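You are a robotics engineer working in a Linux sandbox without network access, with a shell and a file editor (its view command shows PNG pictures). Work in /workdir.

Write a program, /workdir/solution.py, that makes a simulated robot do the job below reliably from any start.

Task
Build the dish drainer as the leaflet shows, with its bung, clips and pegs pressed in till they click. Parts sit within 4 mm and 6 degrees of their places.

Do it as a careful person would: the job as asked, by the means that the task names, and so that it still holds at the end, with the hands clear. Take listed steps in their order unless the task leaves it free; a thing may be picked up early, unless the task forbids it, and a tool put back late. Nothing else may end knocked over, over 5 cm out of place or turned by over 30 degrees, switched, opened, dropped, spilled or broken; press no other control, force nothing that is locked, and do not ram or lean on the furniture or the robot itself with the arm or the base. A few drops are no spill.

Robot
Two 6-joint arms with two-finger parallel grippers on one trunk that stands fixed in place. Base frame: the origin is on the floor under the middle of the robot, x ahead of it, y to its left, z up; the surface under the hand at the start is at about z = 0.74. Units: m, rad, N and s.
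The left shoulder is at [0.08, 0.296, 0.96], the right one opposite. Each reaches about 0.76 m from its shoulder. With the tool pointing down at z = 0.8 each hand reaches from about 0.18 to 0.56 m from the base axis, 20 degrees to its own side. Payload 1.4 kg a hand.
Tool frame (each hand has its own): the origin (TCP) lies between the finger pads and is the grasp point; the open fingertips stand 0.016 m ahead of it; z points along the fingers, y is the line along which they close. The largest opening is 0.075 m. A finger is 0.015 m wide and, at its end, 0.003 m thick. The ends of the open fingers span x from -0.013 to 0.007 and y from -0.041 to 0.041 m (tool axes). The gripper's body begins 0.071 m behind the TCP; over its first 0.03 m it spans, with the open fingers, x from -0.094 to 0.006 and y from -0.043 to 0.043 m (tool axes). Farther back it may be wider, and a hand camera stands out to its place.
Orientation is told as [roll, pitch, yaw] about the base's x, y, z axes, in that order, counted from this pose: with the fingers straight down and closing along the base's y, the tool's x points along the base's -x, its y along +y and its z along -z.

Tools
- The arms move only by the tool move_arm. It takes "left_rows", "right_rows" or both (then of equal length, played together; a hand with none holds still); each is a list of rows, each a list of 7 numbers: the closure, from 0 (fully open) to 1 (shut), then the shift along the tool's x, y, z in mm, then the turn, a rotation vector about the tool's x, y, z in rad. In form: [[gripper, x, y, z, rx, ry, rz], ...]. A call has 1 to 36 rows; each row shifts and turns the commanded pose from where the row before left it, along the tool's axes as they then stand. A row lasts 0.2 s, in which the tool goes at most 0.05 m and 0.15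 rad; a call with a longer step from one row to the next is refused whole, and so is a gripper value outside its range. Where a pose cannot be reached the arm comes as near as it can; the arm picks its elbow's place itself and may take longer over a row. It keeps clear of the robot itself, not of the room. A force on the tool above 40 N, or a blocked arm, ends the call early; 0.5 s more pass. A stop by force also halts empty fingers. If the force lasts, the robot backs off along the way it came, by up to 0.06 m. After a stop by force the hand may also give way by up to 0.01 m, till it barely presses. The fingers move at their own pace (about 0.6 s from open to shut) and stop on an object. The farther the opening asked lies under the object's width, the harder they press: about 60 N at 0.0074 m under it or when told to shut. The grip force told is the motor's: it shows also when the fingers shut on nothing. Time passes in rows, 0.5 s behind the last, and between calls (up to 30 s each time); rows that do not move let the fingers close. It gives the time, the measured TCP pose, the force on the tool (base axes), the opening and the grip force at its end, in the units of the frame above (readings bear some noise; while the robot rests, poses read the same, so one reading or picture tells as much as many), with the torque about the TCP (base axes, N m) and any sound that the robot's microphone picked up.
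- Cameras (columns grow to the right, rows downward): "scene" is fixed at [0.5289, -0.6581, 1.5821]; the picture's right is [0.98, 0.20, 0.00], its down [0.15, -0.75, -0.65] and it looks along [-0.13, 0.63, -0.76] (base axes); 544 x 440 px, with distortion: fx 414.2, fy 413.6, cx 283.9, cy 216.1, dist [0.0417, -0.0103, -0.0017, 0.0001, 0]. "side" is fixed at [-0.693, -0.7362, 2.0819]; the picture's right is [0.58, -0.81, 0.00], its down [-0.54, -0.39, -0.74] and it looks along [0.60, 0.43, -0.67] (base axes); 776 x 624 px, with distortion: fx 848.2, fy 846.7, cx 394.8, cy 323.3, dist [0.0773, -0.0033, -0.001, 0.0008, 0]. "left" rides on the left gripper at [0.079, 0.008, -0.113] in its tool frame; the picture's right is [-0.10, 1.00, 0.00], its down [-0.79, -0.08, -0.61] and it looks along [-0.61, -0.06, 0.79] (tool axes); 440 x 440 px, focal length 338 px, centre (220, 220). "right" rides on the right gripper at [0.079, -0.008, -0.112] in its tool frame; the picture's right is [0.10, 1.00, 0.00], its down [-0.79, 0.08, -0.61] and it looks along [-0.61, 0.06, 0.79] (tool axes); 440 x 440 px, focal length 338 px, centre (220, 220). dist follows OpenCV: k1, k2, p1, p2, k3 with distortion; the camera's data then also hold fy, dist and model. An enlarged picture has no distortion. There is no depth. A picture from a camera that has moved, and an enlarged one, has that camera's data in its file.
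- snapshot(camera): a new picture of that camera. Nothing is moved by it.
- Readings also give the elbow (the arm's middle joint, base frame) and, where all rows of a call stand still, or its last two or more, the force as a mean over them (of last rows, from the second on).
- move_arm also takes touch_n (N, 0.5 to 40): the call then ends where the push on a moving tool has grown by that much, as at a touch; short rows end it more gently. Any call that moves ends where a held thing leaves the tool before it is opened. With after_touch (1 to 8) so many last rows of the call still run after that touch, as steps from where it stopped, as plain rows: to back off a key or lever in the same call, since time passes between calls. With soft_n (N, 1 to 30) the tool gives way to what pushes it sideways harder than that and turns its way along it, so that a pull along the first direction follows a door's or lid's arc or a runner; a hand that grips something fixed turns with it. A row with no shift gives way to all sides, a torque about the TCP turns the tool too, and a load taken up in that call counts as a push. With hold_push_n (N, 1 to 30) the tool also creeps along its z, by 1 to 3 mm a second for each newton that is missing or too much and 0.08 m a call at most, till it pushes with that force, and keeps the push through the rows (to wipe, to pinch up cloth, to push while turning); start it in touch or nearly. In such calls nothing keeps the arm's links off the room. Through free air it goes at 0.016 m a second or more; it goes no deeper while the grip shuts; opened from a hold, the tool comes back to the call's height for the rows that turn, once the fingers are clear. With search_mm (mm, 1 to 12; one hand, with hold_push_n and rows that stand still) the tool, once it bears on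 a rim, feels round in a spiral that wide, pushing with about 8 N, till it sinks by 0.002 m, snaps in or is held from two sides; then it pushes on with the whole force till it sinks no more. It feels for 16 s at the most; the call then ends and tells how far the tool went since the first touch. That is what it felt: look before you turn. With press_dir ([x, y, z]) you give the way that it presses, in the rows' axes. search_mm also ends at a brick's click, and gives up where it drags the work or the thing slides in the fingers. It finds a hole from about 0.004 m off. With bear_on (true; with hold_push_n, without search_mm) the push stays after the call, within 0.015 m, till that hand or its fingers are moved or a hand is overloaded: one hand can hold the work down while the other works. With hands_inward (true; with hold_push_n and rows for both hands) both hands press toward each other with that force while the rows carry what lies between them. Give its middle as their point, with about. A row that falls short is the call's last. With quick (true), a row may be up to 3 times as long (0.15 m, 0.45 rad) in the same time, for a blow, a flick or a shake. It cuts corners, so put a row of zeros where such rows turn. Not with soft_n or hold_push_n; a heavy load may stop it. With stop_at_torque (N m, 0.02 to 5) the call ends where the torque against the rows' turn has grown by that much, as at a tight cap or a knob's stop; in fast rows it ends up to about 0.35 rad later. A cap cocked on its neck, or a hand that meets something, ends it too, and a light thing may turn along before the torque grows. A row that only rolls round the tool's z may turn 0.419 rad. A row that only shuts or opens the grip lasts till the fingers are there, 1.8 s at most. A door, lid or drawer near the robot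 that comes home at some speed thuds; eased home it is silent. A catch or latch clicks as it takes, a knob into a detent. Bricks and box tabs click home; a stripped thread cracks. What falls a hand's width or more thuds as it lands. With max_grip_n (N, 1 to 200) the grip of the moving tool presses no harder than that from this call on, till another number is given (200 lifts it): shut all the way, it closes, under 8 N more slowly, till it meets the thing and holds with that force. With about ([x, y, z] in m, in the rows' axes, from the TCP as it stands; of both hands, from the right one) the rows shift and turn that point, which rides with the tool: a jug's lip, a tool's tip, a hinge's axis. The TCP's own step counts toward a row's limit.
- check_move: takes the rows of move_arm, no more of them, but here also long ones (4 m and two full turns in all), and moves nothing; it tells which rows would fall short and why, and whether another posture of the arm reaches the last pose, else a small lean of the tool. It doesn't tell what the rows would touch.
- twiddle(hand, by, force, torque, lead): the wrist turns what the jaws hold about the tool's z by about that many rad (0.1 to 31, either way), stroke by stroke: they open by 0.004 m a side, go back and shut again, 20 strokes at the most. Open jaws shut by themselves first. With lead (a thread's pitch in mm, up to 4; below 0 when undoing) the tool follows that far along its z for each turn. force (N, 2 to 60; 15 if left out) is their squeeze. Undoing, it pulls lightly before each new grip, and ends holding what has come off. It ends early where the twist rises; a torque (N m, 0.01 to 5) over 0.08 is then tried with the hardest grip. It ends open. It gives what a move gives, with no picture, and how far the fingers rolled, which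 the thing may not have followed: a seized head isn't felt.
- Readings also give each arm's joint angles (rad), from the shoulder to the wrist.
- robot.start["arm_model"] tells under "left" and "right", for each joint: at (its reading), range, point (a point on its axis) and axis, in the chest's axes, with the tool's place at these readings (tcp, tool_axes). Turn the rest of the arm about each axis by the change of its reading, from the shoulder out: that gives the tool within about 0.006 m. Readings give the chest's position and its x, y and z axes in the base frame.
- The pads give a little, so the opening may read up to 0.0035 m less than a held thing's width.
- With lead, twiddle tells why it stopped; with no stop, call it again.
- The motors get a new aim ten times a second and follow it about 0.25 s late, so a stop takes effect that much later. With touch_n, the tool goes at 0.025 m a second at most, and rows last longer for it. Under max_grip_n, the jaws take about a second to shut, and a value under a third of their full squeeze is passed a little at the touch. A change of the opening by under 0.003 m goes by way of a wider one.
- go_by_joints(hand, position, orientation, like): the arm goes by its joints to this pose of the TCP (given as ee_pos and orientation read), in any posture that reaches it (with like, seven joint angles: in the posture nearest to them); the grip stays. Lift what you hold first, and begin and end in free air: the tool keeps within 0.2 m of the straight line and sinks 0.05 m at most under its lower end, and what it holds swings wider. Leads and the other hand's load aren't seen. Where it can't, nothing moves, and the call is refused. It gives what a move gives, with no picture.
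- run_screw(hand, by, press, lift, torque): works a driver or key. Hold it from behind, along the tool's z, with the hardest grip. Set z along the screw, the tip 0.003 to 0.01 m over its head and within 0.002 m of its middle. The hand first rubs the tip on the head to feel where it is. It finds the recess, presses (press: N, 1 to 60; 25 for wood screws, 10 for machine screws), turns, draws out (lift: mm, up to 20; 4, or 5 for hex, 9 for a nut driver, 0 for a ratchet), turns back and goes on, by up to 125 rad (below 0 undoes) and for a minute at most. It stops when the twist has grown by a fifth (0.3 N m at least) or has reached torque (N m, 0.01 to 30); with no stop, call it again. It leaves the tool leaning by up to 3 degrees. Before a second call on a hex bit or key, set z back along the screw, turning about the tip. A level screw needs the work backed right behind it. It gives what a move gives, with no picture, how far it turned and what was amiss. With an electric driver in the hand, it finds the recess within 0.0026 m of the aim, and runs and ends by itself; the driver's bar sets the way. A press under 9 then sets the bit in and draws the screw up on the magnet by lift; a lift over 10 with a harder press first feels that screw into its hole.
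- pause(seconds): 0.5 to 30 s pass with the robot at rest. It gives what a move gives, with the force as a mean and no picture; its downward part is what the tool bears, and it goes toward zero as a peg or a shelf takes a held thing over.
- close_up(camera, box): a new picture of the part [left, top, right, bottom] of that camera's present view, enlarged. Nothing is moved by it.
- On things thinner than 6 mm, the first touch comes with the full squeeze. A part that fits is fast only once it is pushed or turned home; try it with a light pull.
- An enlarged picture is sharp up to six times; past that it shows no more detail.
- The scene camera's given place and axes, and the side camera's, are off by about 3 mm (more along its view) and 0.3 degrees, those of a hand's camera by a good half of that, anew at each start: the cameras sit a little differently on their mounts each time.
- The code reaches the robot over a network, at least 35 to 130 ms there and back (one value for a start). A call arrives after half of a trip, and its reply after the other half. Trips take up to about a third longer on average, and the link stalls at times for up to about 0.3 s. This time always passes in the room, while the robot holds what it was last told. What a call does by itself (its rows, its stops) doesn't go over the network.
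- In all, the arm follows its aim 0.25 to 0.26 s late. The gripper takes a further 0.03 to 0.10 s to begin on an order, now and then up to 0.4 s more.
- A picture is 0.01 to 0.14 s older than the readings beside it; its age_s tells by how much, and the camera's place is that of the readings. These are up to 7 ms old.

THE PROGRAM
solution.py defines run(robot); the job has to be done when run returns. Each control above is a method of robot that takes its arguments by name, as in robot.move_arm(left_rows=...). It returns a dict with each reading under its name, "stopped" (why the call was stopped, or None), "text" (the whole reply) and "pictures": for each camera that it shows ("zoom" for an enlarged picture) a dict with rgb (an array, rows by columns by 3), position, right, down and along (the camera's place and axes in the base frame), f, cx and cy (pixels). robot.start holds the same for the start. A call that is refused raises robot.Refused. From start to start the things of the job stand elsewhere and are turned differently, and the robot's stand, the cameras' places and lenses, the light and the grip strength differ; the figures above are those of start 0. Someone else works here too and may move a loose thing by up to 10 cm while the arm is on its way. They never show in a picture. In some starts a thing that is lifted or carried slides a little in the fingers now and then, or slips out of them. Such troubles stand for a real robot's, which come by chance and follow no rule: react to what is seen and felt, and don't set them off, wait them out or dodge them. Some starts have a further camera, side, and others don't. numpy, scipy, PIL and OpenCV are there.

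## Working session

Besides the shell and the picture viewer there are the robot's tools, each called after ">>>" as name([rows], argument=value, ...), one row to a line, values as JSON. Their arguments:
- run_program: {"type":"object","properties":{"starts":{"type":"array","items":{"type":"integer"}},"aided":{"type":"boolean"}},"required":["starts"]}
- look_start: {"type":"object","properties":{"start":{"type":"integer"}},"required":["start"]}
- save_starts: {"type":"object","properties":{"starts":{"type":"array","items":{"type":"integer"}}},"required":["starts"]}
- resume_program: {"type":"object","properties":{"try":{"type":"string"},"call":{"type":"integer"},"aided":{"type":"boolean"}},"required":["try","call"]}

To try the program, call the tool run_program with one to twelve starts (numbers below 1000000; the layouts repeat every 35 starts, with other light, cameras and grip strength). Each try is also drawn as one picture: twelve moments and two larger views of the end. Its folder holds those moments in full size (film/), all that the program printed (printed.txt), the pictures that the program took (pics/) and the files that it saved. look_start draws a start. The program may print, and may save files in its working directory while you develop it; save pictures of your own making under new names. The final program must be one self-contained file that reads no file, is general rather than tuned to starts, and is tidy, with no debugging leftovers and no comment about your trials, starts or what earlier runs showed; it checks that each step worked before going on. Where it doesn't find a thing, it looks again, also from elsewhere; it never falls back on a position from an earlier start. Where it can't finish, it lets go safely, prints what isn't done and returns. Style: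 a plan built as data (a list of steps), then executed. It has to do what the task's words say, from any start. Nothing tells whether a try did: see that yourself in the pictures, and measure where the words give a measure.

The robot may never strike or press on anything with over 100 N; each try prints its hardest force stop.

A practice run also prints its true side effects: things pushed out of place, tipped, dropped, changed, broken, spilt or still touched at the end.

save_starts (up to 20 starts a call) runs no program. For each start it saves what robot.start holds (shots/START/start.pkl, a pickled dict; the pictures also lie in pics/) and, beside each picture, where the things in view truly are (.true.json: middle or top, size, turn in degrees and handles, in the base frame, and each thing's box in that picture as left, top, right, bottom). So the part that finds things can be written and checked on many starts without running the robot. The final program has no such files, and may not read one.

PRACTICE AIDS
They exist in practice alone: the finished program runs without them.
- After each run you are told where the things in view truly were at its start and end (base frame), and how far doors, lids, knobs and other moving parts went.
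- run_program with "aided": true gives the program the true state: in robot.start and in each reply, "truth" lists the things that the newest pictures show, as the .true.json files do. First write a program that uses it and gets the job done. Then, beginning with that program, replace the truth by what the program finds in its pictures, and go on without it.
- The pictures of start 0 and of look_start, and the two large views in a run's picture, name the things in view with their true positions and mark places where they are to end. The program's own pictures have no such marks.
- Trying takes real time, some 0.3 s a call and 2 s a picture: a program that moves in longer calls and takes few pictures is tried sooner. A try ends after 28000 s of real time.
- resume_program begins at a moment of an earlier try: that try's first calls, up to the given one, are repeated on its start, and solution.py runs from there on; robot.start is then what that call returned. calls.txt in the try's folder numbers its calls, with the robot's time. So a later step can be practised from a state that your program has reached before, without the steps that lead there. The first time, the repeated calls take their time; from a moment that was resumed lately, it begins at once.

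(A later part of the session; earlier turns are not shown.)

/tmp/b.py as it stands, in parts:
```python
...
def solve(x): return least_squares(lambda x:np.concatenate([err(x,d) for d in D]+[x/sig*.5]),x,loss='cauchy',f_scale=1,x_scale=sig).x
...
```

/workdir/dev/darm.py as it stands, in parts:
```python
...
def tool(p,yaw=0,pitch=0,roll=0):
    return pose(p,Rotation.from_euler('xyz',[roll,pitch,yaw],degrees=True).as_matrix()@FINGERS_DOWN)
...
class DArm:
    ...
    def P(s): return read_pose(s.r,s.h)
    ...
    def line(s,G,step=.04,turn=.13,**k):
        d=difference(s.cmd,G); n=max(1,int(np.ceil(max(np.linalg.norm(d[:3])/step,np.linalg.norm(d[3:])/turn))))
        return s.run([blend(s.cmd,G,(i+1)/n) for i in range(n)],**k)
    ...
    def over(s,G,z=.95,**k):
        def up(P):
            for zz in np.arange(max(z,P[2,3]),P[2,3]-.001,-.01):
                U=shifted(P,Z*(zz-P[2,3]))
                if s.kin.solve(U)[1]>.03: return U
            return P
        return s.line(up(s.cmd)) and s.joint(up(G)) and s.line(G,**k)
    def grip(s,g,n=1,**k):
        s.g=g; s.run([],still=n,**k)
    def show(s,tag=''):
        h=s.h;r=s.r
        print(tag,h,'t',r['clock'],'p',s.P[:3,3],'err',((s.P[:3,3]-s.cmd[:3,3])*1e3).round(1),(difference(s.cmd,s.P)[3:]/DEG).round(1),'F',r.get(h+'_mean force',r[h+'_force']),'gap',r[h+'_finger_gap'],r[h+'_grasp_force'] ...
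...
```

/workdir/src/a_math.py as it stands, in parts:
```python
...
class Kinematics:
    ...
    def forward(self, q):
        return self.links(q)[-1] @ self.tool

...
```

```bash
cd /workdir && cat dev/lib.py dev/models.py dev/darm.py dev/mont.py
```

```text
import glob,pickle,sys,time,json,os
_src=os.environ.get('SRC','/workdir/src')
for _f in sorted(glob.glob(_src+'/*.py')):
    exec(compile(open(_f).read(),_f,'exec'),globals())
np.set_printoptions(precision=4,suppress=True,linewidth=170)
from lib import *
def tray_shape(rim=11.5,rim_t=2.5,floor=4,slot_y=105,slot_l=182,slot_w=9,slot_t=3.5,slot_h=26,sock_y=-148,sock_p=50,sock_h=18,sock_d=20,sock_i=10,bung_x=-45,bung_y=0,bung_h=10,bung_d=30,bung_i=17,pock_y=149,pock_l=98,pock_w=48,pock_t=2.5,pock_h=13,W=210,L=350):
    s=[box(about(0,W),about(0,L),(0,floor),"plastic")]+walls((0,0),(W-2*rim_t,L-2*rim_t),rim_t,(floor,rim),"plastic")
    for y in (slot_y,-slot_y): s+=walls((0,y),(slot_l,slot_w),slot_t,(floor,slot_h),"plastic")
    for k in (-1.5,-.5,.5,1.5): s+=socket(k*sock_p,sock_y,(floor,sock_h),sock_d,sock_i,"plastic")
    s+=socket(bung_x,bung_y,(floor,bung_h),bung_d,bung_i,"plastic")
    s+=walls((0,pock_y),(pock_l,pock_w),pock_t,(floor,pock_h),"plastic")
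    return Shape(s)
TABLE=Shape([box((-500,2000),(-1500,1500),(700,740),"table")])
def draw(view,scene,col=(255,0,255),img=None,scale=1,most=1500):
    if img is None: img=cv2.resize(np.clip(view.image*1.2,0,255).astype('uint8'),None,fx=scale,fy=scale,interpolation=cv2.INTER_CUBIC)
    e=Outline(view,scene,most)
    for u in (e.pixels*scale).astype(int): img[u[1],u[0]]=col
    return img
def save(ims,cols=3,name='m'):
    from PIL import Image
    w=max(i.shape[1] for i in ims);h=max(i.shape[0] for i in ims);cols=min(cols,len(ims))
    W=np.zeros((h*((len(ims)+cols-1)//cols),w*cols,3),'uint8')
    for k,i in enumerate(ims): W[k//cols*h:k//cols*h+i.shape[0],k%cols*w:k%cols*w+i.shape[1]]=i
    Image.fromarray(W).save(f'/workdir/pics/{name}.png')
def seen(view,world): 
    b=inverse(view.place); return [(s,b@p) for s,p in world]
import inspect
def bundle(fn,obs,free,P=None,iters=5,sig=1.0):
    """obs: list of [view, place(cam axes), others]"""
    P=dict({k:v.default for k,v in inspect.signature(fn).parameters.items()},**(P or {}))
    P0=dict(P)
    for it in range(iters):
        sh=fn(**P); D=[(fn(**dict(P,**{k:P[k]+.01})).corners-sh.corners)/.01 for k in free]
        n=len(free); rows=[]
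        for o in obs:
            e=Outline(o[0],[(sh,o[1])]+o[2],1500); e.search(7)
            en=sh.ends[e.edge]
            Jp=np.array([((d[en[:,0]]*(1-e.share)+d[en[:,1]]*e.share)*e.pull).sum(1) for d in D]).T
            rows.append((e,Jp))
        x=np.zeros(n+6*len(obs))
        for blur in ([3,2,2,1.5] if it<iters-2 else [1.5,1.2,1,1]):
            H=np.diag(np.r_[np.ones(n)/sig**2,np.tile([1e2]*3+[1e1]*3,len(obs))]); g=np.zeros(len(x)); g[:n]=[(P0[k]-P[k])/sig**2 for k in free]
            sc=[]
            for i,(e,Jp) in enumerate(rows):
                J=np.c_[Jp,e.jacobian]; ix=np.r_[:n,n+6*i:n+6*i+6]
                off,ag=e.match(J@x[ix],blur); w=ag*e.weight*.3
                H[np.ix_(ix,ix)]+=J.T*w@J; g[ix]+=J.T@(w*off); sc.append(ag@e.weight/e.weight.sum())
            x=np.linalg.solve(H,g)
        for j,k in enumerate(free): P[k]+=x[j]
        for i,o in enumerate(obs): o[1]=nudged(o[1],x[n+6*i:n+6*i+6])
    sd=np.sqrt(np.diag(np.linalg.inv(H)))
    print('scores',np.round(sc,2)); print(', '.join('%s=%.2f(%.2f)'%(k,P[k],sd[j]) for j,k in enumerate(free)))
    return P
def finger(sg,gap,xe=5,tip_x=-6,tip_t=3,knee_z=-5,knee_t=8,knee_x=-27,knee_i=.7,base_z=-52,base_t=28,base_x=-74,base_i=2.5,ridge_x=-30,tip_z=16,xe2=5):
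    g=gap/2
    tip=[(x,sg*(g+y),tip_z) for x in (xe,tip_x) for y in (0,tip_t)]
    knee=[(xe,sg*(g+knee_i),knee_z),(knee_x,sg*(g+knee_i),knee_z),(xe,sg*(g+knee_t),knee_z),(knee_x,sg*(g+knee_i+4),knee_z),(knee_x/2,sg*(g+knee_t),knee_z)]
    base=[(xe2,sg*(g+base_i),base_z),(base_x,sg*(g+base_i),base_z),(xe2,sg*(g+base_t),base_z),(ridge_x,sg*(g+base_t),base_z),(base_x,sg*(g+base_i+8),base_z)]
    return [Solid(tip+knee,"robot"),Solid(knee+base,"robot")]
def grip_body(gap,sg):
    g=gap/2
    return [box((-97,6),(-g-30,g+30),(-68,-52),"robot"),box((-94,6),(-43,43),(-85,-68),"robot"),turned([(-85,57),(-195,57)],"robot",(-44,0,0))]
def bundle2(fn,obs,free,P=None,iters=5,sig=1.0,reach=7):
    """obs: dicts view, place, others, kw, group, prior (6x6 cov about first place)"""
    P=dict({k:v.default for k,v in inspect.signature(fn).parameters.items() if v.default is not inspect._empty},**(P or {}))
    P0=dict(P); n=len(free); groups=sorted({o.setdefault('group',100+i) for i,o in enumerate(obs)})
    for o in obs: o.setdefault('place0',o['place']); o.setdefault('kw',{}); o.setdefault('others',[])
    for it in range(iters):
        rows=[];cache={}
        for o in obs:
            key=str(o['kw'])
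            if key not in cache:
                sh=fn(**dict(P,**o['kw'])); cache[key]=sh,[(fn(**dict(P,**o['kw'],**{k:P[k]+.01})).corners-sh.corners)/.01 for k in free]
            sh,D=cache[key]; o['shape']=sh
            e=Outline(o['view'],[(sh,o['place'])]+o['others'],1500); e.search(reach); en=sh.ends[e.edge]
            rows.append((e,np.array([((d[en[:,0]]*(1-e.share)+d[en[:,1]]*e.share)*e.pull).sum(1) for d in D]).T))
        x=np.zeros(n+6*len(groups))
        for blur in ([reach/2,reach/3,2,1.5] if it<iters-2 else [1.5,1.2,1,1]):
            H=np.diag(np.r_[np.ones(n)/sig**2,np.ones(6*len(groups))]); g=np.zeros(len(x)); g[:n]=[(P0[k]-P[k])/sig**2 for k in free]
            sc=[];done=set()
            for o,(e,Jp) in zip(obs,rows):
                i=groups.index(o['group']); J=np.c_[Jp,e.jacobian]; ix=np.r_[:n,n+6*i:n+6*i+6]
                off,ag=e.match(J@x[ix],blur); w=ag*e.weight*.3
                H[np.ix_(ix,ix)]+=J.T*w@J; g[ix]+=J.T@(w*off); sc.append(ag@e.weight/e.weight.sum())
                if 'prior' in o and i not in done:
                    done.add(i); A=np.linalg.inv(o['prior']); H[np.ix_(ix[n:],ix[n:])]+=A; g[ix[n:]]-=A@difference(o['place0'],o['place'])
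            x=np.linalg.solve(H,g)
        for j,k in enumerate(free): P[k]+=x[j]
        for o in obs: i=groups.index(o['group']); o['place']=nudged(o['place'],x[n+6*i:n+6*i+6])
    sd=np.sqrt(np.diag(np.linalg.inv(H)))
    print('scores',np.round(sc,2)); print(', '.join('%s=%.2f(%.2f)'%(k,P[k],sd[j]) for j,k in enumerate(free)))
    return P
def bright(v,g=.6):
    return View(255*(np.maximum(v.image,0)/255)**g/1.2,v.f,v.centre,v.place)
def comb(x0,x1,notches,w,z0,z1,ch,t,col):
    out=[]; e=[x0]+[n+s*w/2 for n in notches for s in(-1,1)]+[x1]
    for a,b in zip(e[::2],e[1::2]):
        pr=[(a,z0),(b,z0),(a,z1-ch),(b,z1-ch),(a+ch*(a!=x0),z1),(b-ch*(b!=x1),z1)]
        out.append(Solid([(x,y,z) for x,z in pr for y in(-t/2,t/2)],col))
    return out
def side_shape(t=8,L=180,H=120,low=46,lowb=35,highb=109,hx=19,n0=-75,np_=25,h0=33,hp=23.5,w=11,ch=1.5):
    return Shape([box(about(0,L),about(0,t),(0,lowb),'brown'),box((hx,L/2),about(0,t),(lowb,highb),'brown')]+comb(-L/2,hx,[n0+k*np_ for k in range(4)],w,lowb,low,ch,t,'brown')+comb(hx,L/2,[h0+k*hp for k in range(3)],w,highb,H,ch,t,'brown'))
def peg_shape(d=12,H=100,cd=16,c0=12,c1=16,tip=4,tipd=7,sd=8):
    return Shape([turned([(c1,d),(H-tip,d),(H,tipd)],'brown'),turned([(c0,cd),(c1,cd)],'brown'),turned([(0,sd),(c0,sd)],'brown')])
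def holder_shape(x0=-197,x1=103,y0=-102,y1=86,t=8,sl=182,sw=9.5,st=4.5,sh=22,py=-70,pp=55,pd=22,ph=20,dx=-160,dy=-60,dl=41,dw=4.5,dh=22,dt=4,sy=65):
    s=[box((x0,x1),(y0,y1),(0,t),'wood')]
    for y in (0,sy): s+=walls((0,y),(sl,sw),st,(t,sh),'wood')
    for k in(-1.5,-.5,.5,1.5): s+=[turned([(t,pd),(ph,pd)],'wood',(k*pp,py,0))]
    s+=walls((dx,dy),(dw,dl),dt,(t,dh),'wood')
    return Shape(s)
def pot_shape(L=96,W=46,H=85,t=2,fl=2,rg=4,rw=3,rd=4,rh=80):
    s=[box(about(0,L),about(0,W),(0,fl),'plastic')]+walls((0,0),(L-2*t,W-2*t),t,(fl,H),'plastic')
    for a in(-1,1):
        for b in(-1,1): s.append(box((a*rg/2,a*(rg/2+rw)),(b*(W/2-t),b*(W/2-t-rd)),(fl,rh),'plastic'))
    return Shape(s)
def bung_shape(D=26,f0=7,f1=10,kd=12,H=24,sd=16,ch=1):
    return Shape([turned([(0,sd),(f0,sd)],'blue'),turned([(f0,D),(f1,D)],'blue'),turned([(f1,kd),(H-ch,kd),(H,kd-2*ch)],'blue')])
def rod_shape(L=231,d=10,cd=13,cl=5):
    return Shape([turned([(-L/2+cl,d),(L/2-cl,d)],'steel',axis=Y)]+[turned([(s*L/2,cd),(s*(L/2-cl),cd)],'black',axis=Y) for s in(-1,1)])
def clip_solids(L,W,leg,top,lx,lw,lg,lo):
    return [box(about(0,L),about(0,W),(leg,top),'black')]+[box(about(a*lx,lw),(b*lg/2,b*lo/2),(0,leg),'black') for a in(-1,1) for b in(-1,1)]
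def long_shape(L=104,W=15,leg=10,top=18,lx=25,lw=9,lg=9,lo=15):
    return Shape(clip_solids(L,W,leg,top,lx,lw,lg,lo))
def handle_shape(L=72,W=15,leg=10,top=18,lx=12,lw=9,lg=9,lo=15,hd=10,hx=29,hz=45,hr=12):
    s=clip_solids(L,W,leg,top,lx,lw,lg,lo)
    path=[((hx,top),0)]+[((hx-hr+hr*np.cos(a),hz-hr+hr*np.sin(a)),a) for a in np.linspace(0,np.pi/2,4)]
    path+=[((-x,z),np.pi-a) for (x,z),a in path[::-1]]
    an=np.arange(12)[:,None]*np.pi/6
    rings=[np.array([x,0,z])+hd/2*(np.cos(an)*np.array([np.cos(a),0,np.sin(a)])+np.sin(an)*Y) for (x,z),a in path]
    return Shape(s+[Solid(np.vstack(p),'black') for p in zip(rings,rings[1:])])
def cradle_shape(L=290,W=170,t=8,ry=75,rw=10,rl=290,rb=16,rt=24,w=11):
    s=[box(about(0,L),about(0,W),(0,t),'wood')]
    e=[-rl/2]+[k*40+q*w/2 for k in range(-3,4) for q in(-1,1)]+[rl/2]
    for y in(-ry,ry):
        s+=[box(about(0,rl),about(y,rw),(t,rb),'wood')]+[box((a,b),about(y,rw),(rb,rt),'wood') for a,b in zip(e[::2],e[1::2])]
    return Shape(s)
def flat(x,y,z,yaw): return pose([x,y,z],rot(Z*yaw*DEG))
from models import *
def read_pose(r,h): return pose(r[h+'_ee_pos'],Rotation.from_euler('xyz',r[h+'_orientation']).as_matrix()@FINGERS_DOWN)
def tool(p,yaw=0,pitch=0,roll=0):
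    return pose(p,Rotation.from_euler('xyz',[roll,pitch,yaw],degrees=True).as_matrix()@FINGERS_DOWN)
LOG=[]
class DArm:
    def __init__(s,robot,h):
        s.robot=robot;s.h=h;s.r=robot.start;s.cmd=read_pose(s.r,h);s.g=0.;s.kin=Kinematics(robot.start['arm_model'][h],pose(robot.start['chest position']))
    @property
    def P(s): return read_pose(s.r,s.h)
    @property
    def q(s): return np.array(s.r[s.h+'_joint angles'])[[0,1,3,4,5,6]]
    def run(s,poses,still=0,**k):
        rows=[];A=s.cmd
        for G in poses:
            d=difference(A,G); rows.append([float(x) for x in [s.g,*(d[:3]*1e3),*d[3:]]]); A=G
        rows+=[[s.g,0,0,0,0,0,0]]*still
        for i in range(0,len(rows),36):
            s.r=s.robot.move_arm(**{s.h+'_rows':rows[i:i+36]},**k)
            odd=[l for l in s.r['text'].split('\n') if not l.startswith(('left_','right_','chest','clock')) and 'joints allow' not in l]
            if odd: print('   >>',odd)
            if s.r['stopped'] or any('short' in l for l in odd):
                s.cmd=s.P; return False
        s.cmd=A.copy()
        return True
    def line(s,G,step=.04,turn=.13,**k):
        d=difference(s.cmd,G); n=max(1,int(np.ceil(max(np.linalg.norm(d[:3])/step,np.linalg.norm(d[3:])/turn))))
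        return s.run([blend(s.cmd,G,(i+1)/n) for i in range(n)],**k)
    def joint(s,G,**k):
        q0=s.kin.solve(s.cmd)[0];q1,room=s.kin.solve(G)
        if room<0.02: print('unreachable',q1); return False
        for n in range(2,200):
            Ps=s.kin.forward(np.linspace(q0,q1,n))
            if max(max(np.linalg.norm(d[:3])/.04,np.linalg.norm(d[3:])/.13) for d in map(difference,Ps[:-1],Ps[1:]))<1: break
        return s.run(list(Ps[1:-1])+[G],**k)
    def over(s,G,z=.95,**k):
        def up(P):
            for zz in np.arange(max(z,P[2,3]),P[2,3]-.001,-.01):
                U=shifted(P,Z*(zz-P[2,3]))
                if s.kin.solve(U)[1]>.03: return U
            return P
        return s.line(up(s.cmd)) and s.joint(up(G)) and s.line(G,**k)
    def grip(s,g,n=1,**k):
        s.g=g; s.run([],still=n,**k)
    def show(s,tag=''):
        h=s.h;r=s.r
        print(tag,h,'t',r['clock'],'p',s.P[:3,3],'err',((s.P[:3,3]-s.cmd[:3,3])*1e3).round(1),(difference(s.cmd,s.P)[3:]/DEG).round(1),'F',r.get(h+'_mean force',r[h+'_force']),'gap',r[h+'_finger_gap'],r[h+'_grasp_force'])
def shot(robot,cam,box=None,arms=(),tag=''):
    r=robot.snapshot(camera=cam) if box is None else robot.close_up(camera=cam,box=box)
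    p=list(r['pictures'].values())[0]
    LOG.append(dict(cam=cam,box=box,pic=p,tag=tag,truth=r.get('truth'),read={a.h:{k:v for k,v in a.r.items() if k not in('pictures','text','truth')} for a in arms},cmd={a.h:a.cmd for a in arms}))
    return p
def zoom_at(robot,cam,p,Xp,size,arms=(),tag=''):
    v=View.of(p); c=apply(inverse(v.place),np.array([Xp]))[0]; u=v.project(c); h=size/2/c[2]*v.f
    W,H=v.size; hx=h*W/H
    u=np.clip(u,[hx,h],[W-hx,H-h])
    return shot(robot,cam,[int(u[0]-hx),int(u[1]-h),int(u[0]+hx),int(u[1]+h)],arms,tag)
def dump(robot=None):
    pickle.dump(LOG,open('log.pkl','wb'))
    if robot: pickle.dump(robot.start,open('start.pkl','wb'))
def last(): return sorted(glob.glob('/workdir/runs/*'))[-1]
def pray(p,u):
    u=np.array(u,float)
    if 'dist' in p:
        K=np.array([[p['f'],0,p['cx']],[0,p['fy'],p['cy']],[0,0,1]]); x=cv2.undistortPoints(u[None,None],K,np.array(p['dist'],float))[0,0]
    else: x=(u-[p['cx'],p['cy']])/p['f']
    return unit(p['along']+p['right']*x[0]+p['down']*x[1])
def onz(p,u,z):
    d=pray(p,u); return p['position']+d*(z-p['position'][2])/d[2]
def tri(*obs):
    A=0;b=0
    for p,u in obs:
        d=pray(p,u); M=np.eye(3)-np.outer(d,d); A=A+M; b=b+M@p['position']
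    return np.linalg.solve(A,b)
import sys,glob
from PIL import Image,ImageDraw
def mont(fs,out,cols=3,scale=1):
    ims=[Image.open(f).convert('RGB') for f in fs]
    w=int(max(i.width for i in ims)*scale);h=int(max(i.height for i in ims)*scale)
    cols=min(cols,len(ims))
    W=Image.new('RGB',(w*cols,h*((len(ims)+cols-1)//cols)))
    for k,(i,f) in enumerate(zip(ims,fs)):
        if scale!=1: i=i.resize((int(i.width*scale),int(i.height*scale)),Image.LANCZOS)
        ImageDraw.Draw(i).text((2,2),f.split('/')[-1],fill=(255,255,0))
        W.paste(i,(k%cols*w,k//cols*h))
    W.save(out)
if __name__=='__main__':
    mont(sys.argv[3:],'/workdir/pics/m.png',int(sys.argv[1]),float(sys.argv[2]))
```

View /workdir/start0/pics/000_scene.png

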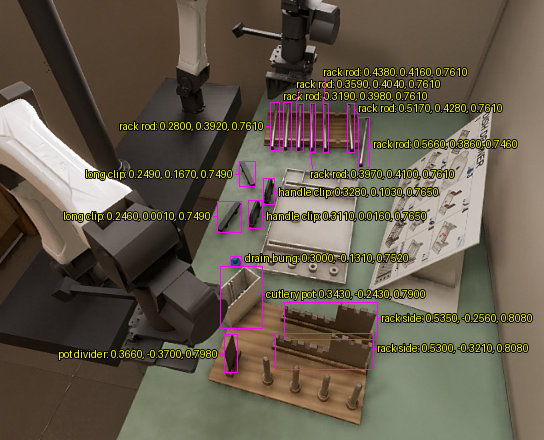

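View /workdir/start0/pics/000_side.png

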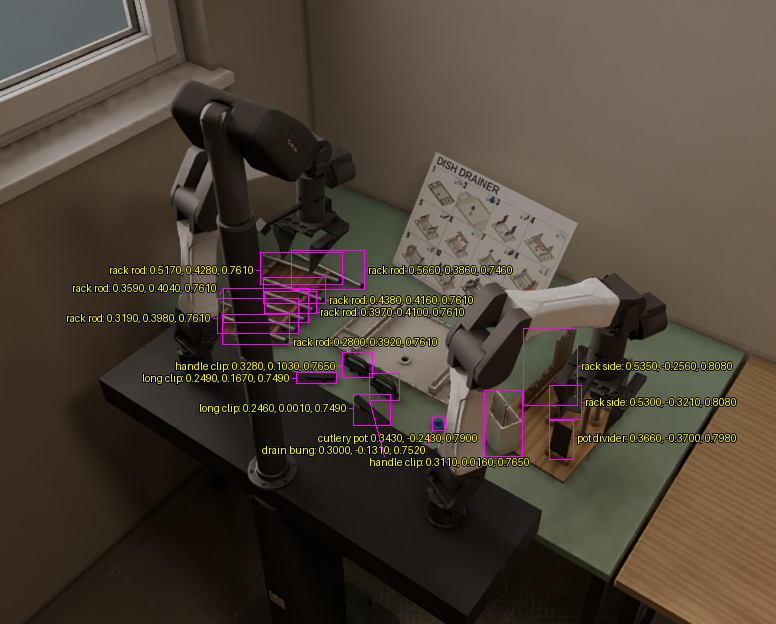

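```bash
cd /workdir && cat solution.py && cat shots/0/pics/*scene*.true.json | head -80; ls runs/006_start0/pics runs/007_start0 | head -80
```

```text
import sys; sys.path.insert(0,'/workdir/dev')
from darm import *
def run(robot):
    L=DArm(robot,'left');R=DArm(robot,'right'); S=robot.start['pictures']
    rng=np.random.default_rng(1)
    ray=unit(np.array([-.61,0,.79])+np.array([.79,0,.61])*.3); cam=np.array([.079,0,-.113])
    park={'left':tool([.2,.55,1.0],50),'right':tool([.2,-.55,1.0],-50)}
    R.joint(park['right']);L.joint(park['left'])
    for c in ('scene','side'):
        shot(robot,c); zoom_at(robot,c,S[c],[.464,.033,.75],.42,tag='tray')
    for A in (L,R):
        n=0
        while n<22:
            Xp=np.array([.464,.033,.745])+rng.uniform(-1,1,3)*[.08,.15,0]
            G=tool([0,0,0],rng.uniform(-120,120),rng.uniform(-35,35),rng.uniform(-35,35))
            G[:3,3]=Xp-G[:3,:3]@(cam+ray*rng.uniform(.22,.34))
            q,room=A.kin.solve(G)
            if room<.1 or G[2,3]<(.82 if G[1,3]>-.1 else .9) or G[0,3]<.33 or G[0,3]>.56 or (G@[-.1,0,-.07,1])[0]>.6 or (G@[-.1,0,-.07,1])[2]<.88: continue
            if not A.over(G,.93): continue
            shot(robot,A.h,None,[A],'cal'); n+=1
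            if n%5==0:
                for d in ([3,0,0,0,0,0],[0,3,0,0,0,0],[0,0,3,0,0,0],[0,0,0,0,0,10],[-3,-3,-3,0,0,-10]):
                    A.line(nudged(A.cmd,np.array(d)*MM)); shot(robot,A.h,None,[A],'small')
        A.over(park[A.h],1.0)
    for yaw,pitch,roll in ((100,0,0),(10,0,0),(10,0,-50),(100,-50,0),(-80,0,0),(55,0,0)):
        G=tool([.42,-.33,1.02],yaw,pitch,roll)
        if R.joint(G):
            for g in (0,1):
                R.grip(g,2)
                for c in ('scene','side'):
                    zoom_at(robot,c,S[c],apply(R.P,np.array([[-.02,0,-.07]]))[0],.26,[R],'grip%d'%g)
    for g in (0,.3,.6,.8,1):
        R.grip(g,3); shot(robot,'right',None,[R],'fing')
    dump(robot)
{"time_s": 0.0, "things": [{"name": "rack side", "centre": [0.535, -0.256, 0.808], "size": [0.008, 0.18, 0.12], "yaw": -94.0, "tilt": 0, "foot_top_z": [0.748, 0.868], "box": [284, 302, 377, 339]}, {"name": "rack side", "centre": [0.53, -0.321, 0.808], "size": [0.008, 0.18, 0.12], "yaw": -94.0, "tilt": 0, "foot_top_z": [0.748, 0.868], "box": [275, 333, 373, 369]}, {"name": "rack rod", "centre": [0.28, 0.392, 0.761], "size": [0.231, 0.013, 0.013], "yaw": -81.0, "tilt": 8, "foot_top_z": [0.754, 0.768], "box": [270, 102, 279, 150]}, {"name": "rack rod", "centre": [0.319, 0.398, 0.761], "size": [0.231, 0.013, 0.013], "yaw": -81.0, "tilt": 8, "foot_top_z": [0.754, 0.768], "box": [283, 102, 291, 151]}, {"name": "rack rod", "centre": [0.359, 0.404, 0.761], "size": [0.231, 0.013, 0.013], "yaw": -81.0, "tilt": 8, "foot_top_z": [0.754, 0.768], "box": [296, 103, 303, 151]}, {"name": "rack rod", "centre": [0.397, 0.41, 0.761], "size": [0.231, 0.013, 0.013], "yaw": -81.0, "tilt": 8, "foot_top_z": [0.754, 0.768], "box": [310, 103, 315, 152]}, {"name": "rack rod", "centre": [0.438, 0.416, 0.761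], "size": [0.231, 0.013, 0.013], "yaw": -81.0, "tilt": 8, "foot_top_z": [0.754, 0.768], "box": [323, 103, 328, 152]}, {"name": "rack rod", "centre": [0.566, 0.386, 0.746], "size": [0.231, 0.013, 0.013], "yaw": -91.0, "tilt": 0, "foot_top_z": [0.74, 0.753], "box": [358, 117, 369, 167]}, {"name": "rack rod", "centre": [0.517, 0.428, 0.761], "size": [0.231, 0.013, 0.013], "yaw": -81.0, "tilt": 8, "foot_top_z": [0.754, 0.768], "box": [347, 103, 354, 152]}, {"name": "cutlery pot", "centre": [0.343, -0.243, 0.79], "size": [0.046, 0.096, 0.085], "yaw": -28.0, "tilt": 0, "foot_top_z": [0.748, 0.833], "box": [220, 266, 262, 328]}, {"name": "pot divider", "centre": [0.366, -0.37, 0.798], "size": [0.039, 0.003, 0.1], "yaw": -94.0, "tilt": 0, "foot_top_z": [0.748, 0.848], "box": [224, 334, 237, 372]}, {"name": "drain bung", "centre": [0.3, -0.131, 0.752], "size": [0.026, 0.026, 0.024], "yaw": -123.0, "tilt": 0, "foot_top_z": [0.74, 0.764], "box": [230, 256, 241, 267]}, {"name": "long clip", "centre": [0.249, 0.167, 0.749], "size": [0.015, 0.104, 0.018], "yaw": 33.0, "tilt": 0, "foot_top_z": [0.74, 0.758], "box": [239, 161, 255, 186]}, {"name": "handle clip", "centre": [0.328, 0.103, 0.765], "size": [0.015, 0.072, 0.05], "yaw": 0.0, "tilt": 0, "foot_top_z": [0.74, 0.79], "box": [263, 178, 274, 204]}, {"name": "long clip", "centre": [0.246, 0.001, 0.749], "size": [0.015, 0.104, 0.018], "yaw": -12.0, "tilt": 0, "foot_top_z": [0.74, 0.758], "box": [217, 201, 241, 232]}, {"name": "handle clip", "centre": [0.311, 0.016, 0.765], "size": [0.015, 0.072, 0.05], "yaw": -3.0, "tilt": 0, "foot_top_z": [0.74, 0.79], "box": [248, 200, 262, 228]}]}runs/006_start0/pics:
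000_left.json
000_left.png
000_right.json
000_right.png
000_scene.json
000_scene.png
000_side.json
000_side.png
002_left.json
002_left.png
003_zoom.json
003_zoom.png
006_left.json
006_left.png
007_zoom.json
007_zoom.png
009_left.json
009_left.png
010_zoom.json
010_zoom.png
013_left.json
013_left.png
014_zoom.json
014_zoom.png
016_left.json
016_left.png
017_zoom.json
017_zoom.png
020_left.json
020_left.png
021_zoom.json
021_zoom.png
023_left.json
023_left.png
024_zoom.json
024_zoom.png
028_right.json
028_right.png
029_zoom.json
029_zoom.png
031_right.json
031_right.png
032_zoom.json
032_zoom.png
034_right.json
034_right.png
035_zoom.json
035_zoom.png
038_right.json
038_right.png
039_zoom.json
039_zoom.png
041_right.json
041_right.png
042_zoom.json
042_zoom.png
044_zoom.json
044_zoom.png
045_zoom.json
045_zoom.png
046_zoom.json
046_zoom.png
047_zoom.json
047_zoom.png
048_zoom.json
048_zoom.png
049_zoom.json
049_zoom.png
050_zoom.json
050_zoom.png
051_zoom.json
051_zoom.png
052_zoom.json
052_zoom.png
053_zoom.json
053_zoom.png
054_zoom.json
054_zoom.png
055_zoom.json
```

```bash
cd /workdir && cat > solution.py <<'EOF'
import sys; sys.path.insert(0,'/workdir/dev')
from darm import *
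def run(robot):
    R=DArm(robot,'right')
    def raw(tag,rows,**k):
        R.r=robot.move_arm(right_rows=[[R.g]+[float(x) for x in r] for r in rows],**k)
        r=R.r; odd=[l for l in r['text'].split('\n') if not l.startswith(('left_','right_','chest','clock'))]
        print(tag,'t',r['clock'],'p',R.P[:3,3]*1e3,'o',(np.array(r['right_orientation'])/DEG).round(1),'F',r['right_force'],r.get('right_mean force'),'M',r['right_moment'],r['stopped'],odd)
    def dz(d,n=1): return [[0,0,d/n,0,0,0]]*n
    R.grip(.9,2)
    G=tool([.42,-.5,.80]); R.over(G,.95); R.show('hover')
    print(R.r['text']); print(R.r.keys())
    raw('touch5',dz(70,7),touch_n=5)
    raw('zero',dz(0,2))
    raw('up20',dz(-20,2))
    raw('down10',dz(10,2))
    for i in range(12): raw('step%d'%i,dz(2.5)+dz(0,2))
    raw('up40',dz(-40,4))
    raw('down15',dz(15,4))
    raw('push15',dz(0,10),hold_push_n=15)
    raw('zero',dz(0,2))
    raw('up20',dz(-20,2))
    raw('down15',dz(12,4))
    raw('push25',dz(0,10),hold_push_n=25)
    raw('up20',dz(-20,2))
    raw('down15',dz(12,4))
    raw('search',dz(0,5),hold_push_n=15,search_mm=3)
    raw('zero',dz(0,2))
    raw('up30',dz(-30,3))
    R.cmd=R.P
    # hysteresis of each joint
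    R.line(tool([.42,-.45,.92]))
    q0=R.kin.solve(R.cmd)[0]
    for s in (1,-1):
        for k in list(range(0,8)):
            q=q0+s*k*.15*DEG-(s<0)*-1.05*DEG
            R.run([R.kin.forward(q)])
            print(s,k,'cmd',((q-q0)/DEG).round(2),'read',((R.kin.solve(R.P)[0]-q0)/DEG).round(2),R.r['right_force'])
    for k in range(8):
        q=q0+k*.04*DEG
        R.run([R.kin.forward(q-1*DEG),R.kin.forward(q-1*DEG),R.kin.forward(q)])
        print('same way',k,'lag',((q-R.kin.solve(R.P)[0])/DEG).round(2),((R.P[:3,3]-R.cmd[:3,3])*1e3).round(1))
    for k in range(4):
        q=q0+k*.04*DEG
        R.run([R.kin.forward(q+1*DEG),R.kin.forward(q+1*DEG),R.kin.forward(q)])
        print('other way',k,'lag',((q-R.kin.solve(R.P)[0])/DEG).round(2),((R.P[:3,3]-R.cmd[:3,3])*1e3).round(1))
EOF
```

```text
(no output)
```

>>> run_program(starts=[0])

```text
start 0: the program ran to its end; ended at 87 s after 61 calls; force stops 0; side effects: none; picture: runs/008_start0/film.png
truly, at the start (base frame, m): rack side middle [0.535, -0.256, 0.808], turned -94.0 degrees; rack side middle [0.53, -0.321, 0.808], turned -94.0 degrees; rack rod middle [0.28, 0.392, 0.761], turned -81.0 degrees; rack rod middle [0.319, 0.398, 0.761], turned -81.0 degrees; rack rod middle [0.359, 0.404, 0.761], turned -81.0 degrees; rack rod middle [0.397, 0.41, 0.761], turned -81.0 degrees; rack rod middle [0.438, 0.416, 0.761], turned -81.0 degrees; rack rod middle [0.566, 0.386, 0.746], turned -91.0 degrees; rack rod middle [0.517, 0.428, 0.761], turned -81.0 degrees; cutlery pot middle [0.343, -0.243, 0.79], turned -28.0 degrees; pot divider middle [0.366, -0.37, 0.798], turned -94.0 degrees; drain bung middle [0.3, -0.131, 0.752], turned -123.0 degrees; long clip middle [0.249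, 0.167, 0.749], turned 33.0 degrees; handle clip middle [0.328, 0.103, 0.765], turned 0.0 degrees; long clip middle [0.246, 0.001, 0.749], turned -12.0 degrees; handle clip middle [0.311, 0.016, 0.765], turned -3.0 degrees
truly, at the end (base frame, m): rack side middle [0.535, -0.256, 0.808], turned -94.0 degrees; rack side middle [0.53, -0.321, 0.808], turned -94.0 degrees; rack rod middle [0.28, 0.392, 0.761], turned -81.0 degrees; rack rod middle [0.319, 0.398, 0.761], turned -81.0 degrees; rack rod middle [0.359, 0.404, 0.761], turned -81.0 degrees; rack rod middle [0.397, 0.41, 0.761], turned -81.0 degrees; rack rod middle [0.438, 0.416, 0.761], turned -81.0 degrees; rack rod middle [0.566, 0.386, 0.746], turned -91.0 degrees; rack rod middle [0.517, 0.428, 0.761], turned -81.0 degrees; cutlery pot middle [0.343, -0.243, 0.79], turned -28.0 degrees; pot divider middle [0.366, -0.37, 0.798], turned -94.0 degrees; drain bung middle [0.3, -0.131, 0.752], turned -123.0 degrees; long clip middle [0.249, 0.167, 0.749], turned 33.0 degrees; handle clip middle [0.328, 0.103, 0.765], turned 0.0 degrees; long clip middle [0.246, 0.001, 0.749], turned -12.0 degrees; handle clip middle [0.311, 0.016, 0.765], turned -3.0 degrees
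one M [-0.02, 0.05, -0.05] None ["right joints allow a turn about the tool's z of: [2.618, -1.571]"]
1 0 cmd [0. 0. 0. 0. 0. 0.] read [-0.13 -0.18  0.43 -0.32 -0.15 -0.7 ] [-0.3, 0.8, -0.9]
1 1 cmd [0.15 0.15 0.15 0.15 0.15 0.15] read [ 0.06 -0.32  0.53 -0.27 -0.15 -0.63] [2.0, -1.1, -0.3]
1 2 cmd [0.3 0.3 0.3 0.3 0.3 0.3] read [ 0.08 -0.27  0.31  0.59 -0.19 -0.61] [-2.8, 0.4, -0.9]
1 3 cmd [0.45 0.45 0.45 0.45 0.45 0.45] read [ 0.26 -0.23  0.24  0.55 -0.03 -0.43] [-0.4, 0.4, -0.3]
1 4 cmd [0.6 0.6 0.6 0.6 0.6 0.6] read [ 0.47 -0.48  1.37  0.12  0.07 -0.22] [-4.2, 0.5, -1.6]
1 5 cmd [0.75 0.75 0.75 0.75 0.75 0.75] read [ 0.48 -0.42  1.37  0.21  0.01 -0.32] [-0.2, -0.8, 0.1]
1 6 cmd [0.9 0.9 0.9 0.9 0.9 0.9] read [ 0.72 -0.34  1.42  0.41  0.24  0.32] [0.9, -1.4, 1.5]
1 7 cmd [1.05 1.05 1.05 1.05 1.05 1.05] read [ 0.87 -0.2   1.4   0.58  0.47  0.36] [-0.1, -1.2, 0.6]
-1 0 cmd [1.05 1.05 1.05 1.05 1.05 1.05] read [ 0.88 -0.21  1.42  0.57  0.46  0.38] [-0.6, 0.4, -0.2]
-1 1 cmd [0.9 0.9 0.9 0.9 0.9 0.9] read [ 0.83 -0.17  1.44  0.51  0.46  0.44] [0.8, -0.2, -0.1]
-1 2 cmd [0.75 0.75 0.75 0.75 0.75 0.75] read [0.81 0.01 1.02 0.8  0.48 0.42] [-2.2, 1.5, 0.3]
-1 3 cmd [0.6 0.6 0.6 0.6 0.6 0.6] read [ 0.61 -0.    1.01  0.71  0.32  0.33] [-0.8, 0.8, -0.8]
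-1 4 cmd [0.45 0.45 0.45 0.45 0.45 0.45] read [ 0.5  -0.06  0.94  0.5   0.08  0.22] [1.0, -0.1, -0.8]
-1 5 cmd [0.3 0.3 0.3 0.3 0.3 0.3] read [ 0.44 -0.3   1.02  0.    0.02  0.16] [-0.9, 1.0, -0.2]
-1 6 cmd [0.15 0.15 0.15 0.15 0.15 0.15] read [ 0.21 -0.31  0.76  0.07 -0.24 -0.02] [-1.2, 2.0, -1.0]
-1 7 cmd [0. 0. 0. 0. 0. 0.] read [ 0.13 -0.49  0.44  0.03 -0.25 -0.5 ] [1.5, -0.2, 0.7]
same way 0 lag [ 0.32  1.3  -0.35  0.5   0.69  0.88] [ 1.2 -1.3  6.6]
same way 1 lag [ 0.47  1.29 -0.18  0.47  0.72  0.69] [ 1.4 -2.2  7.2]
same way 2 lag [ 0.4   1.3  -0.06  0.18  0.85  0.97] [ 1.1 -1.4  7.8]
same way 3 lag [ 0.25  1.35 -0.19  0.27  0.71  0.88] [ 1.2 -0.7  7.6]
same way 4 lag [ 0.28  1.07  0.12 -0.04  0.66  0.79] [ 0.9 -0.9  7.2]
same way 5 lag [ 0.29  1.12 -0.11  0.26  0.7   0.92] [ 1.2 -1.1  6.4]
same way 6 lag [ 0.41  1.09  0.01 -0.04  0.8   0.64] [ 0.3 -1.1  6.9]
same way 7 lag [ 0.49  1.2  -0.09  0.17  0.88  1.  ] [ 0.7 -1.8  7. ]
other way 0 lag [-0.16  0.19 -0.19 -0.37  0.48  0.36] [-1.2  2.8  0.7]
other way 1 lag [-0.13  0.24 -0.23 -0.36  0.47  0.39] [-1.4  2.6  0.9]
other way 2 lag [-0.08  0.45 -0.8   0.03  0.42  0.43] [-2.2  2.4 -0.2]
other way 3 lag [-0.3   0.32 -0.88  0.03  0.22  0.22] [-2.3  3.5 -1.2]
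```

```bash
cd /workdir && head -60 runs/008_start0/printed.txt | cut -c1-420 | sed "s/right joints allow a turn about the tool's z of: [^\"]*//"
```

```text
hover right t 5.1 p [ 0.421  -0.5004  0.8032] err [ 1.  -0.4  3.2] [ 0.5 -0.4 -0.3] F [-0.5, -0.3, 0.2] gap 0.0073 0.0
clock: 5.1
left_ee_pos: [0.3167, 0.2388, 0.9988]
left_orientation: [0.001, -0.01, 0.0]
left_force: [0.1, 0.3, -0.8]
left_moment: [-0.02, -0.02, -0.04]
left_finger_gap: 0.075
left_grasp_force: 0.1
left_joint angles: [0.204, 0.126, 0.0, 1.614, 1.391, 1.574, 0.204]
left_elbow: [0.1112, 0.2877, 1.2215]
right_ee_pos: [0.421, -0.5004, 0.8032]
right_orientation: [-0.009, -0.007, 0.005]
right_force: [-0.5, -0.3, 0.2]
right_moment: [0.0, 0.06, -0.03]
right_finger_gap: 0.0073
right_grasp_force: 0.0
right_joint angles: [-0.457, 0.833, 0.0, 1.36, 0.939, 1.576, -0.463]
right_elbow: [0.2544, -0.397, 1.1357]

chest position: [0.0, -0.0001, 0.9599]
chest axes: [[1.0, 0.0, 0.0], [0.0, 1.0, 0.0], [0.0, 0.0, 1.0]]
dict_keys(['stopped', 'text', 'clock', 'left_ee_pos', 'left_orientation', 'left_force', 'left_moment', 'left_finger_gap', 'left_grasp_force', 'left_joint angles', 'left_elbow', 'right_ee_pos', 'right_orientation', 'right_force', 'right_moment', 'right_finger_gap', 'right_grasp_force', 'right_joint angles', 'right_elbow', "right joints allow a turn about the tool's z of", 'chest position', 'chest axes', 'pictures'])
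touch5 t 8.2 p [ 421.5 -501.   756.9] o [-0.5 -0.4  0.3] F [2.9, -1.2, 1.7] None M [0.03, 0.02, -0.01] stopped in row 6 (right hand): the force on the tool changed by as much as was asked; the commanded pose now lies on the row's line, as far along as the tool got ["", "stopped in row 6 (right hand): the force on the tool changed by as much as was asked;
zero t 9.2 p [ 421.3 -500.9  756.7] o [-0.4 -0.4  0.3] F [0.4, 0.5, 0.4] [-0.78, 0.3, 0.94] M [-0.04, 0.01, 0.0] None [""]
up20 t 10.2 p [ 418.2 -498.3  772.6] o [0.1 0.4 0.2] F [1.9, -0.9, -1.1] None M [-0.03, 0.02, 0.0] None [""]
down10 t 11.2 p [ 420.5 -500.5  769.7] o [-0.2 -0.2  0.2] F [1.3, -1.7, -0.7] None M [0.01, 0.01, -0.02] None [""]
step0 t 12.4 p [ 421.1 -500.3  767.1] o [-0.2 -0.3  0.2] F [-0.5, -0.1, 0.2] [0.01, 0.24, 1.06] M [0.03, 0.06, 0.0] None [""]
step1 t 13.6 p [ 421.7 -500.7  765. ] o [-0.4 -0.4  0.2] F [0.5, 0.2, 1.0] [0.07, 0.01, 0.97] M [0.01, 0.01, -0.01] None [""]
step2 t 14.7 p [ 421.7 -500.9  762.5] o [-0.3 -0.4  0.2] F [1.2, -0.2, 0.5] [0.32, 0.13, 1.16] M [-0.08, 0.01, -0.01] None [""]
step3 t 15.9 p [ 421.1 -500.5  759. ] o [-0.2 -0.2  0.2] F [1.0, -1.2, 1.4] [0.06, -0.04, 0.61] M [0.05, 0.04, 0.0] None [""]
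step4 t 17.1 p [ 421.4 -500.6  757.3] o [-0.3 -0.3  0.2] F [-0.8, 0.6, 0.7] [0.22, 0.04, 0.93] M [-0.02, 0.03, 0.01] None [""]
step5 t 18.3 p [ 421.1 -500.8  756.5] o [-0.3 -0.3  0.2] F [-1.8, 1.3, 2.1] [-1.24, 0.71, 2.48] M [0.01, 0.01, 0.0] None [""]
step6 t 19.5 p [ 421.3 -500.7  756.4] o [-0.3 -0.3  0.2] F [-1.2, 1.4, 2.0] [-1.68, 0.55, 3.64] M [0.0, -0.05, -0.04] None [""]
step7 t 20.7 p [ 421.2 -500.8  756.3] o [-0.3 -0.3  0.2] F [-1.0, 0.0, 4.0] [-0.96, 0.62, 4.39] M [0.05, 0.0, 0.03] None [""]
step8 t 21.9 p [ 421.2 -500.8  756.2] o [-0.3 -0.3  0.2] F [-1.2, 0.9, 4.8] [-1.74, 0.76, 5.3] M [0.02, -0.01, -0.01] None [""]
step9 t 23.1 p [ 421.3 -500.7  756. ] o [-0.3 -0.3  0.2] F [-1.5, 0.8, 6.0] [-2.27, 0.96, 6.41] M [0.0, 0.0, 0.03] None [""]
step10 t 24.2 p [ 421.3 -500.5  755.8] o [-0.3 -0.3  0.2] F [-2.1, 1.0, 6.8] [-2.21, 1.25, 7.27] M [0.08, 0.02, 0.02] None [""]
step11 t 25.4 p [ 421.3 -500.5  755.7] o [-0.3 -0.3  0.2] F [-1.8, 1.1, 7.6] [-2.09, 1.34, 8.11] M [0.06, 0.02, 0.03] None [""]
up40 t 27.0 p [ 417.6 -497.5  771.5] o [0.1 0.5 0.3] F [-3.5, 1.9, -0.6] None M [-0.01, -0.03, -0.02] None [""]
down15 t 28.4 p [ 421.5 -500.5  764.2] o [-0.3 -0.3  0.2] F [-0.3, 0.6, 0.4] None M [0.0, -0.01, -0.01] None [""]
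push15 t 31.0 p [ 421.8 -500.5  755.2] o [-0.3 -0.1  0.2] F [-0.6, 0.0, 12.2] [-1.96, 1.39, 9.13] M [0.07, 0.03, 0.02] None [""]
zero t 32.0 p [ 421.5 -500.8  755.1] o [-0.3 -0.1  0.2] F [-1.0, 1.3, 13.2] [-1.58, 1.42, 13.28] M [0.12, 0.06, 0.0] None [""]
up20 t 33.0 p [ 422.3 -499.7  756.2] o [-0.3 -0.1  0.3] F [-0.2, -0.1, 5.2] None M [0.01, -0.02, 0.06] None [""]
down15 t 34.4 p [ 421.1 -501.2  755.3] o [-0.3 -0.1  0.1] F [-1.1, 1.4, 10.6] None M [0.07, 0.01, 0.0] None [""]
push25 t 37.1 p [ 421.6 -501.6  753.8] o [-0.4  0.6  0.1] F [-3.0, 3.3, 22.9] [-3.59, 2.73, 19.66] M [0.14, 0.05, 0.02] None [""]
up20 t 38.1 p [ 421.5 -501.2  754.8] o [-0.5  0.5  0.1] F [1.2, 0.2, 14.7] None M [0.14, 0.12, 0.05] None [""]
down15 t 39.5 p [ 421.5 -501.6  754.4] o [-0.5  0.5  0.1] F [-1.3, 0.9, 19.0] None M [0.14, 0.04, 0.03] None [""]
search t 56.3 p [ 422.5 -499.   755.4] o [-1.   0.4 -0.7] F [-4.6, 0.7, 10.3] [-0.52, 0.8, 10.8] M [0.08, 0.04, 0.07] None ["", 'the right tool went since the first touch: [-0.0001, -0.0001, 0.0001]']
zero t 57.3 p [ 422.5 -499.2  755.5] o [-1.   0.4 -0.8] F [-2.8, 0.9, 9.6] [-2.1, 0.4, 9.61] M [0.07, 0.07, 0.08] None [""]
up30 t 58.5 p [ 421.7 -495.8  757.4] o [-0.3  0.7 -0.4] F [5.2, -2.7, -2.0] None M [-0.02, 0.05, -0.05] None [""]
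1 0 cmd [0. 0. 0. 0. 0. 0.] read [-0.13 -0.18  0.43 -0.32 -0.15 -0.7 ] [-0.3, 0.8, -0.9]
1 1 cmd [0.15 0.15 0.15 0.15 0.15 0.15] read [ 0.06 -0.32  0.53 -0.27 -0.15 -0.63] [2.0, -1.1, -0.3]
1 2 cmd [0.3 0.3 0.3 0.3 0.3 0.3] read [ 0.08 -0.27  0.31  0.59 -0.19 -0.61] [-2.8, 0.4, -0.9]
1 3 cmd [0.45 0.45 0.45 0.45 0.45 0.45] read [ 0.26 -0.23  0.24  0.55 -0.03 -0.43] [-0.4, 0.4, -0.3]
1 4 cmd [0.6 0.6 0.6 0.6 0.6 0.6] read [ 0.47 -0.48  1.37  0.12  0.07 -0.22] [-4.2, 0.5, -1.6]
1 5 cmd [0.75 0.75 0.75 0.75 0.75 0.75] read [ 0.48 -0.42  1.37  0.21  0.01 -0.32] [-0.2, -0.8, 0.1]
1 6 cmd [0.9 0.9 0.9 0.9 0.9 0.9] read [ 0.72 -0.34  1.42  0.41  0.24  0.32] [0.9, -1.4, 1.5]
1 7 cmd [1.05 1.05 1.05 1.05 1.05 1.05] read [ 0.87 -0.2   1.4   0.58  0.47  0.36] [-0.1, -1.2, 0.6]
-1 0 cmd [1.05 1.05 1.05 1.05 1.05 1.05] read [ 0.88 -0.21  1.42  0.57  0.46  0.38] [-0.6, 0.4, -0.2]
-1 1 cmd [0.9 0.9 0.9 0.9 0.9 0.9] read [ 0.83 -0.17  1.44  0.51  0.46  0.44] [0.8, -0.2, -0.1]
```

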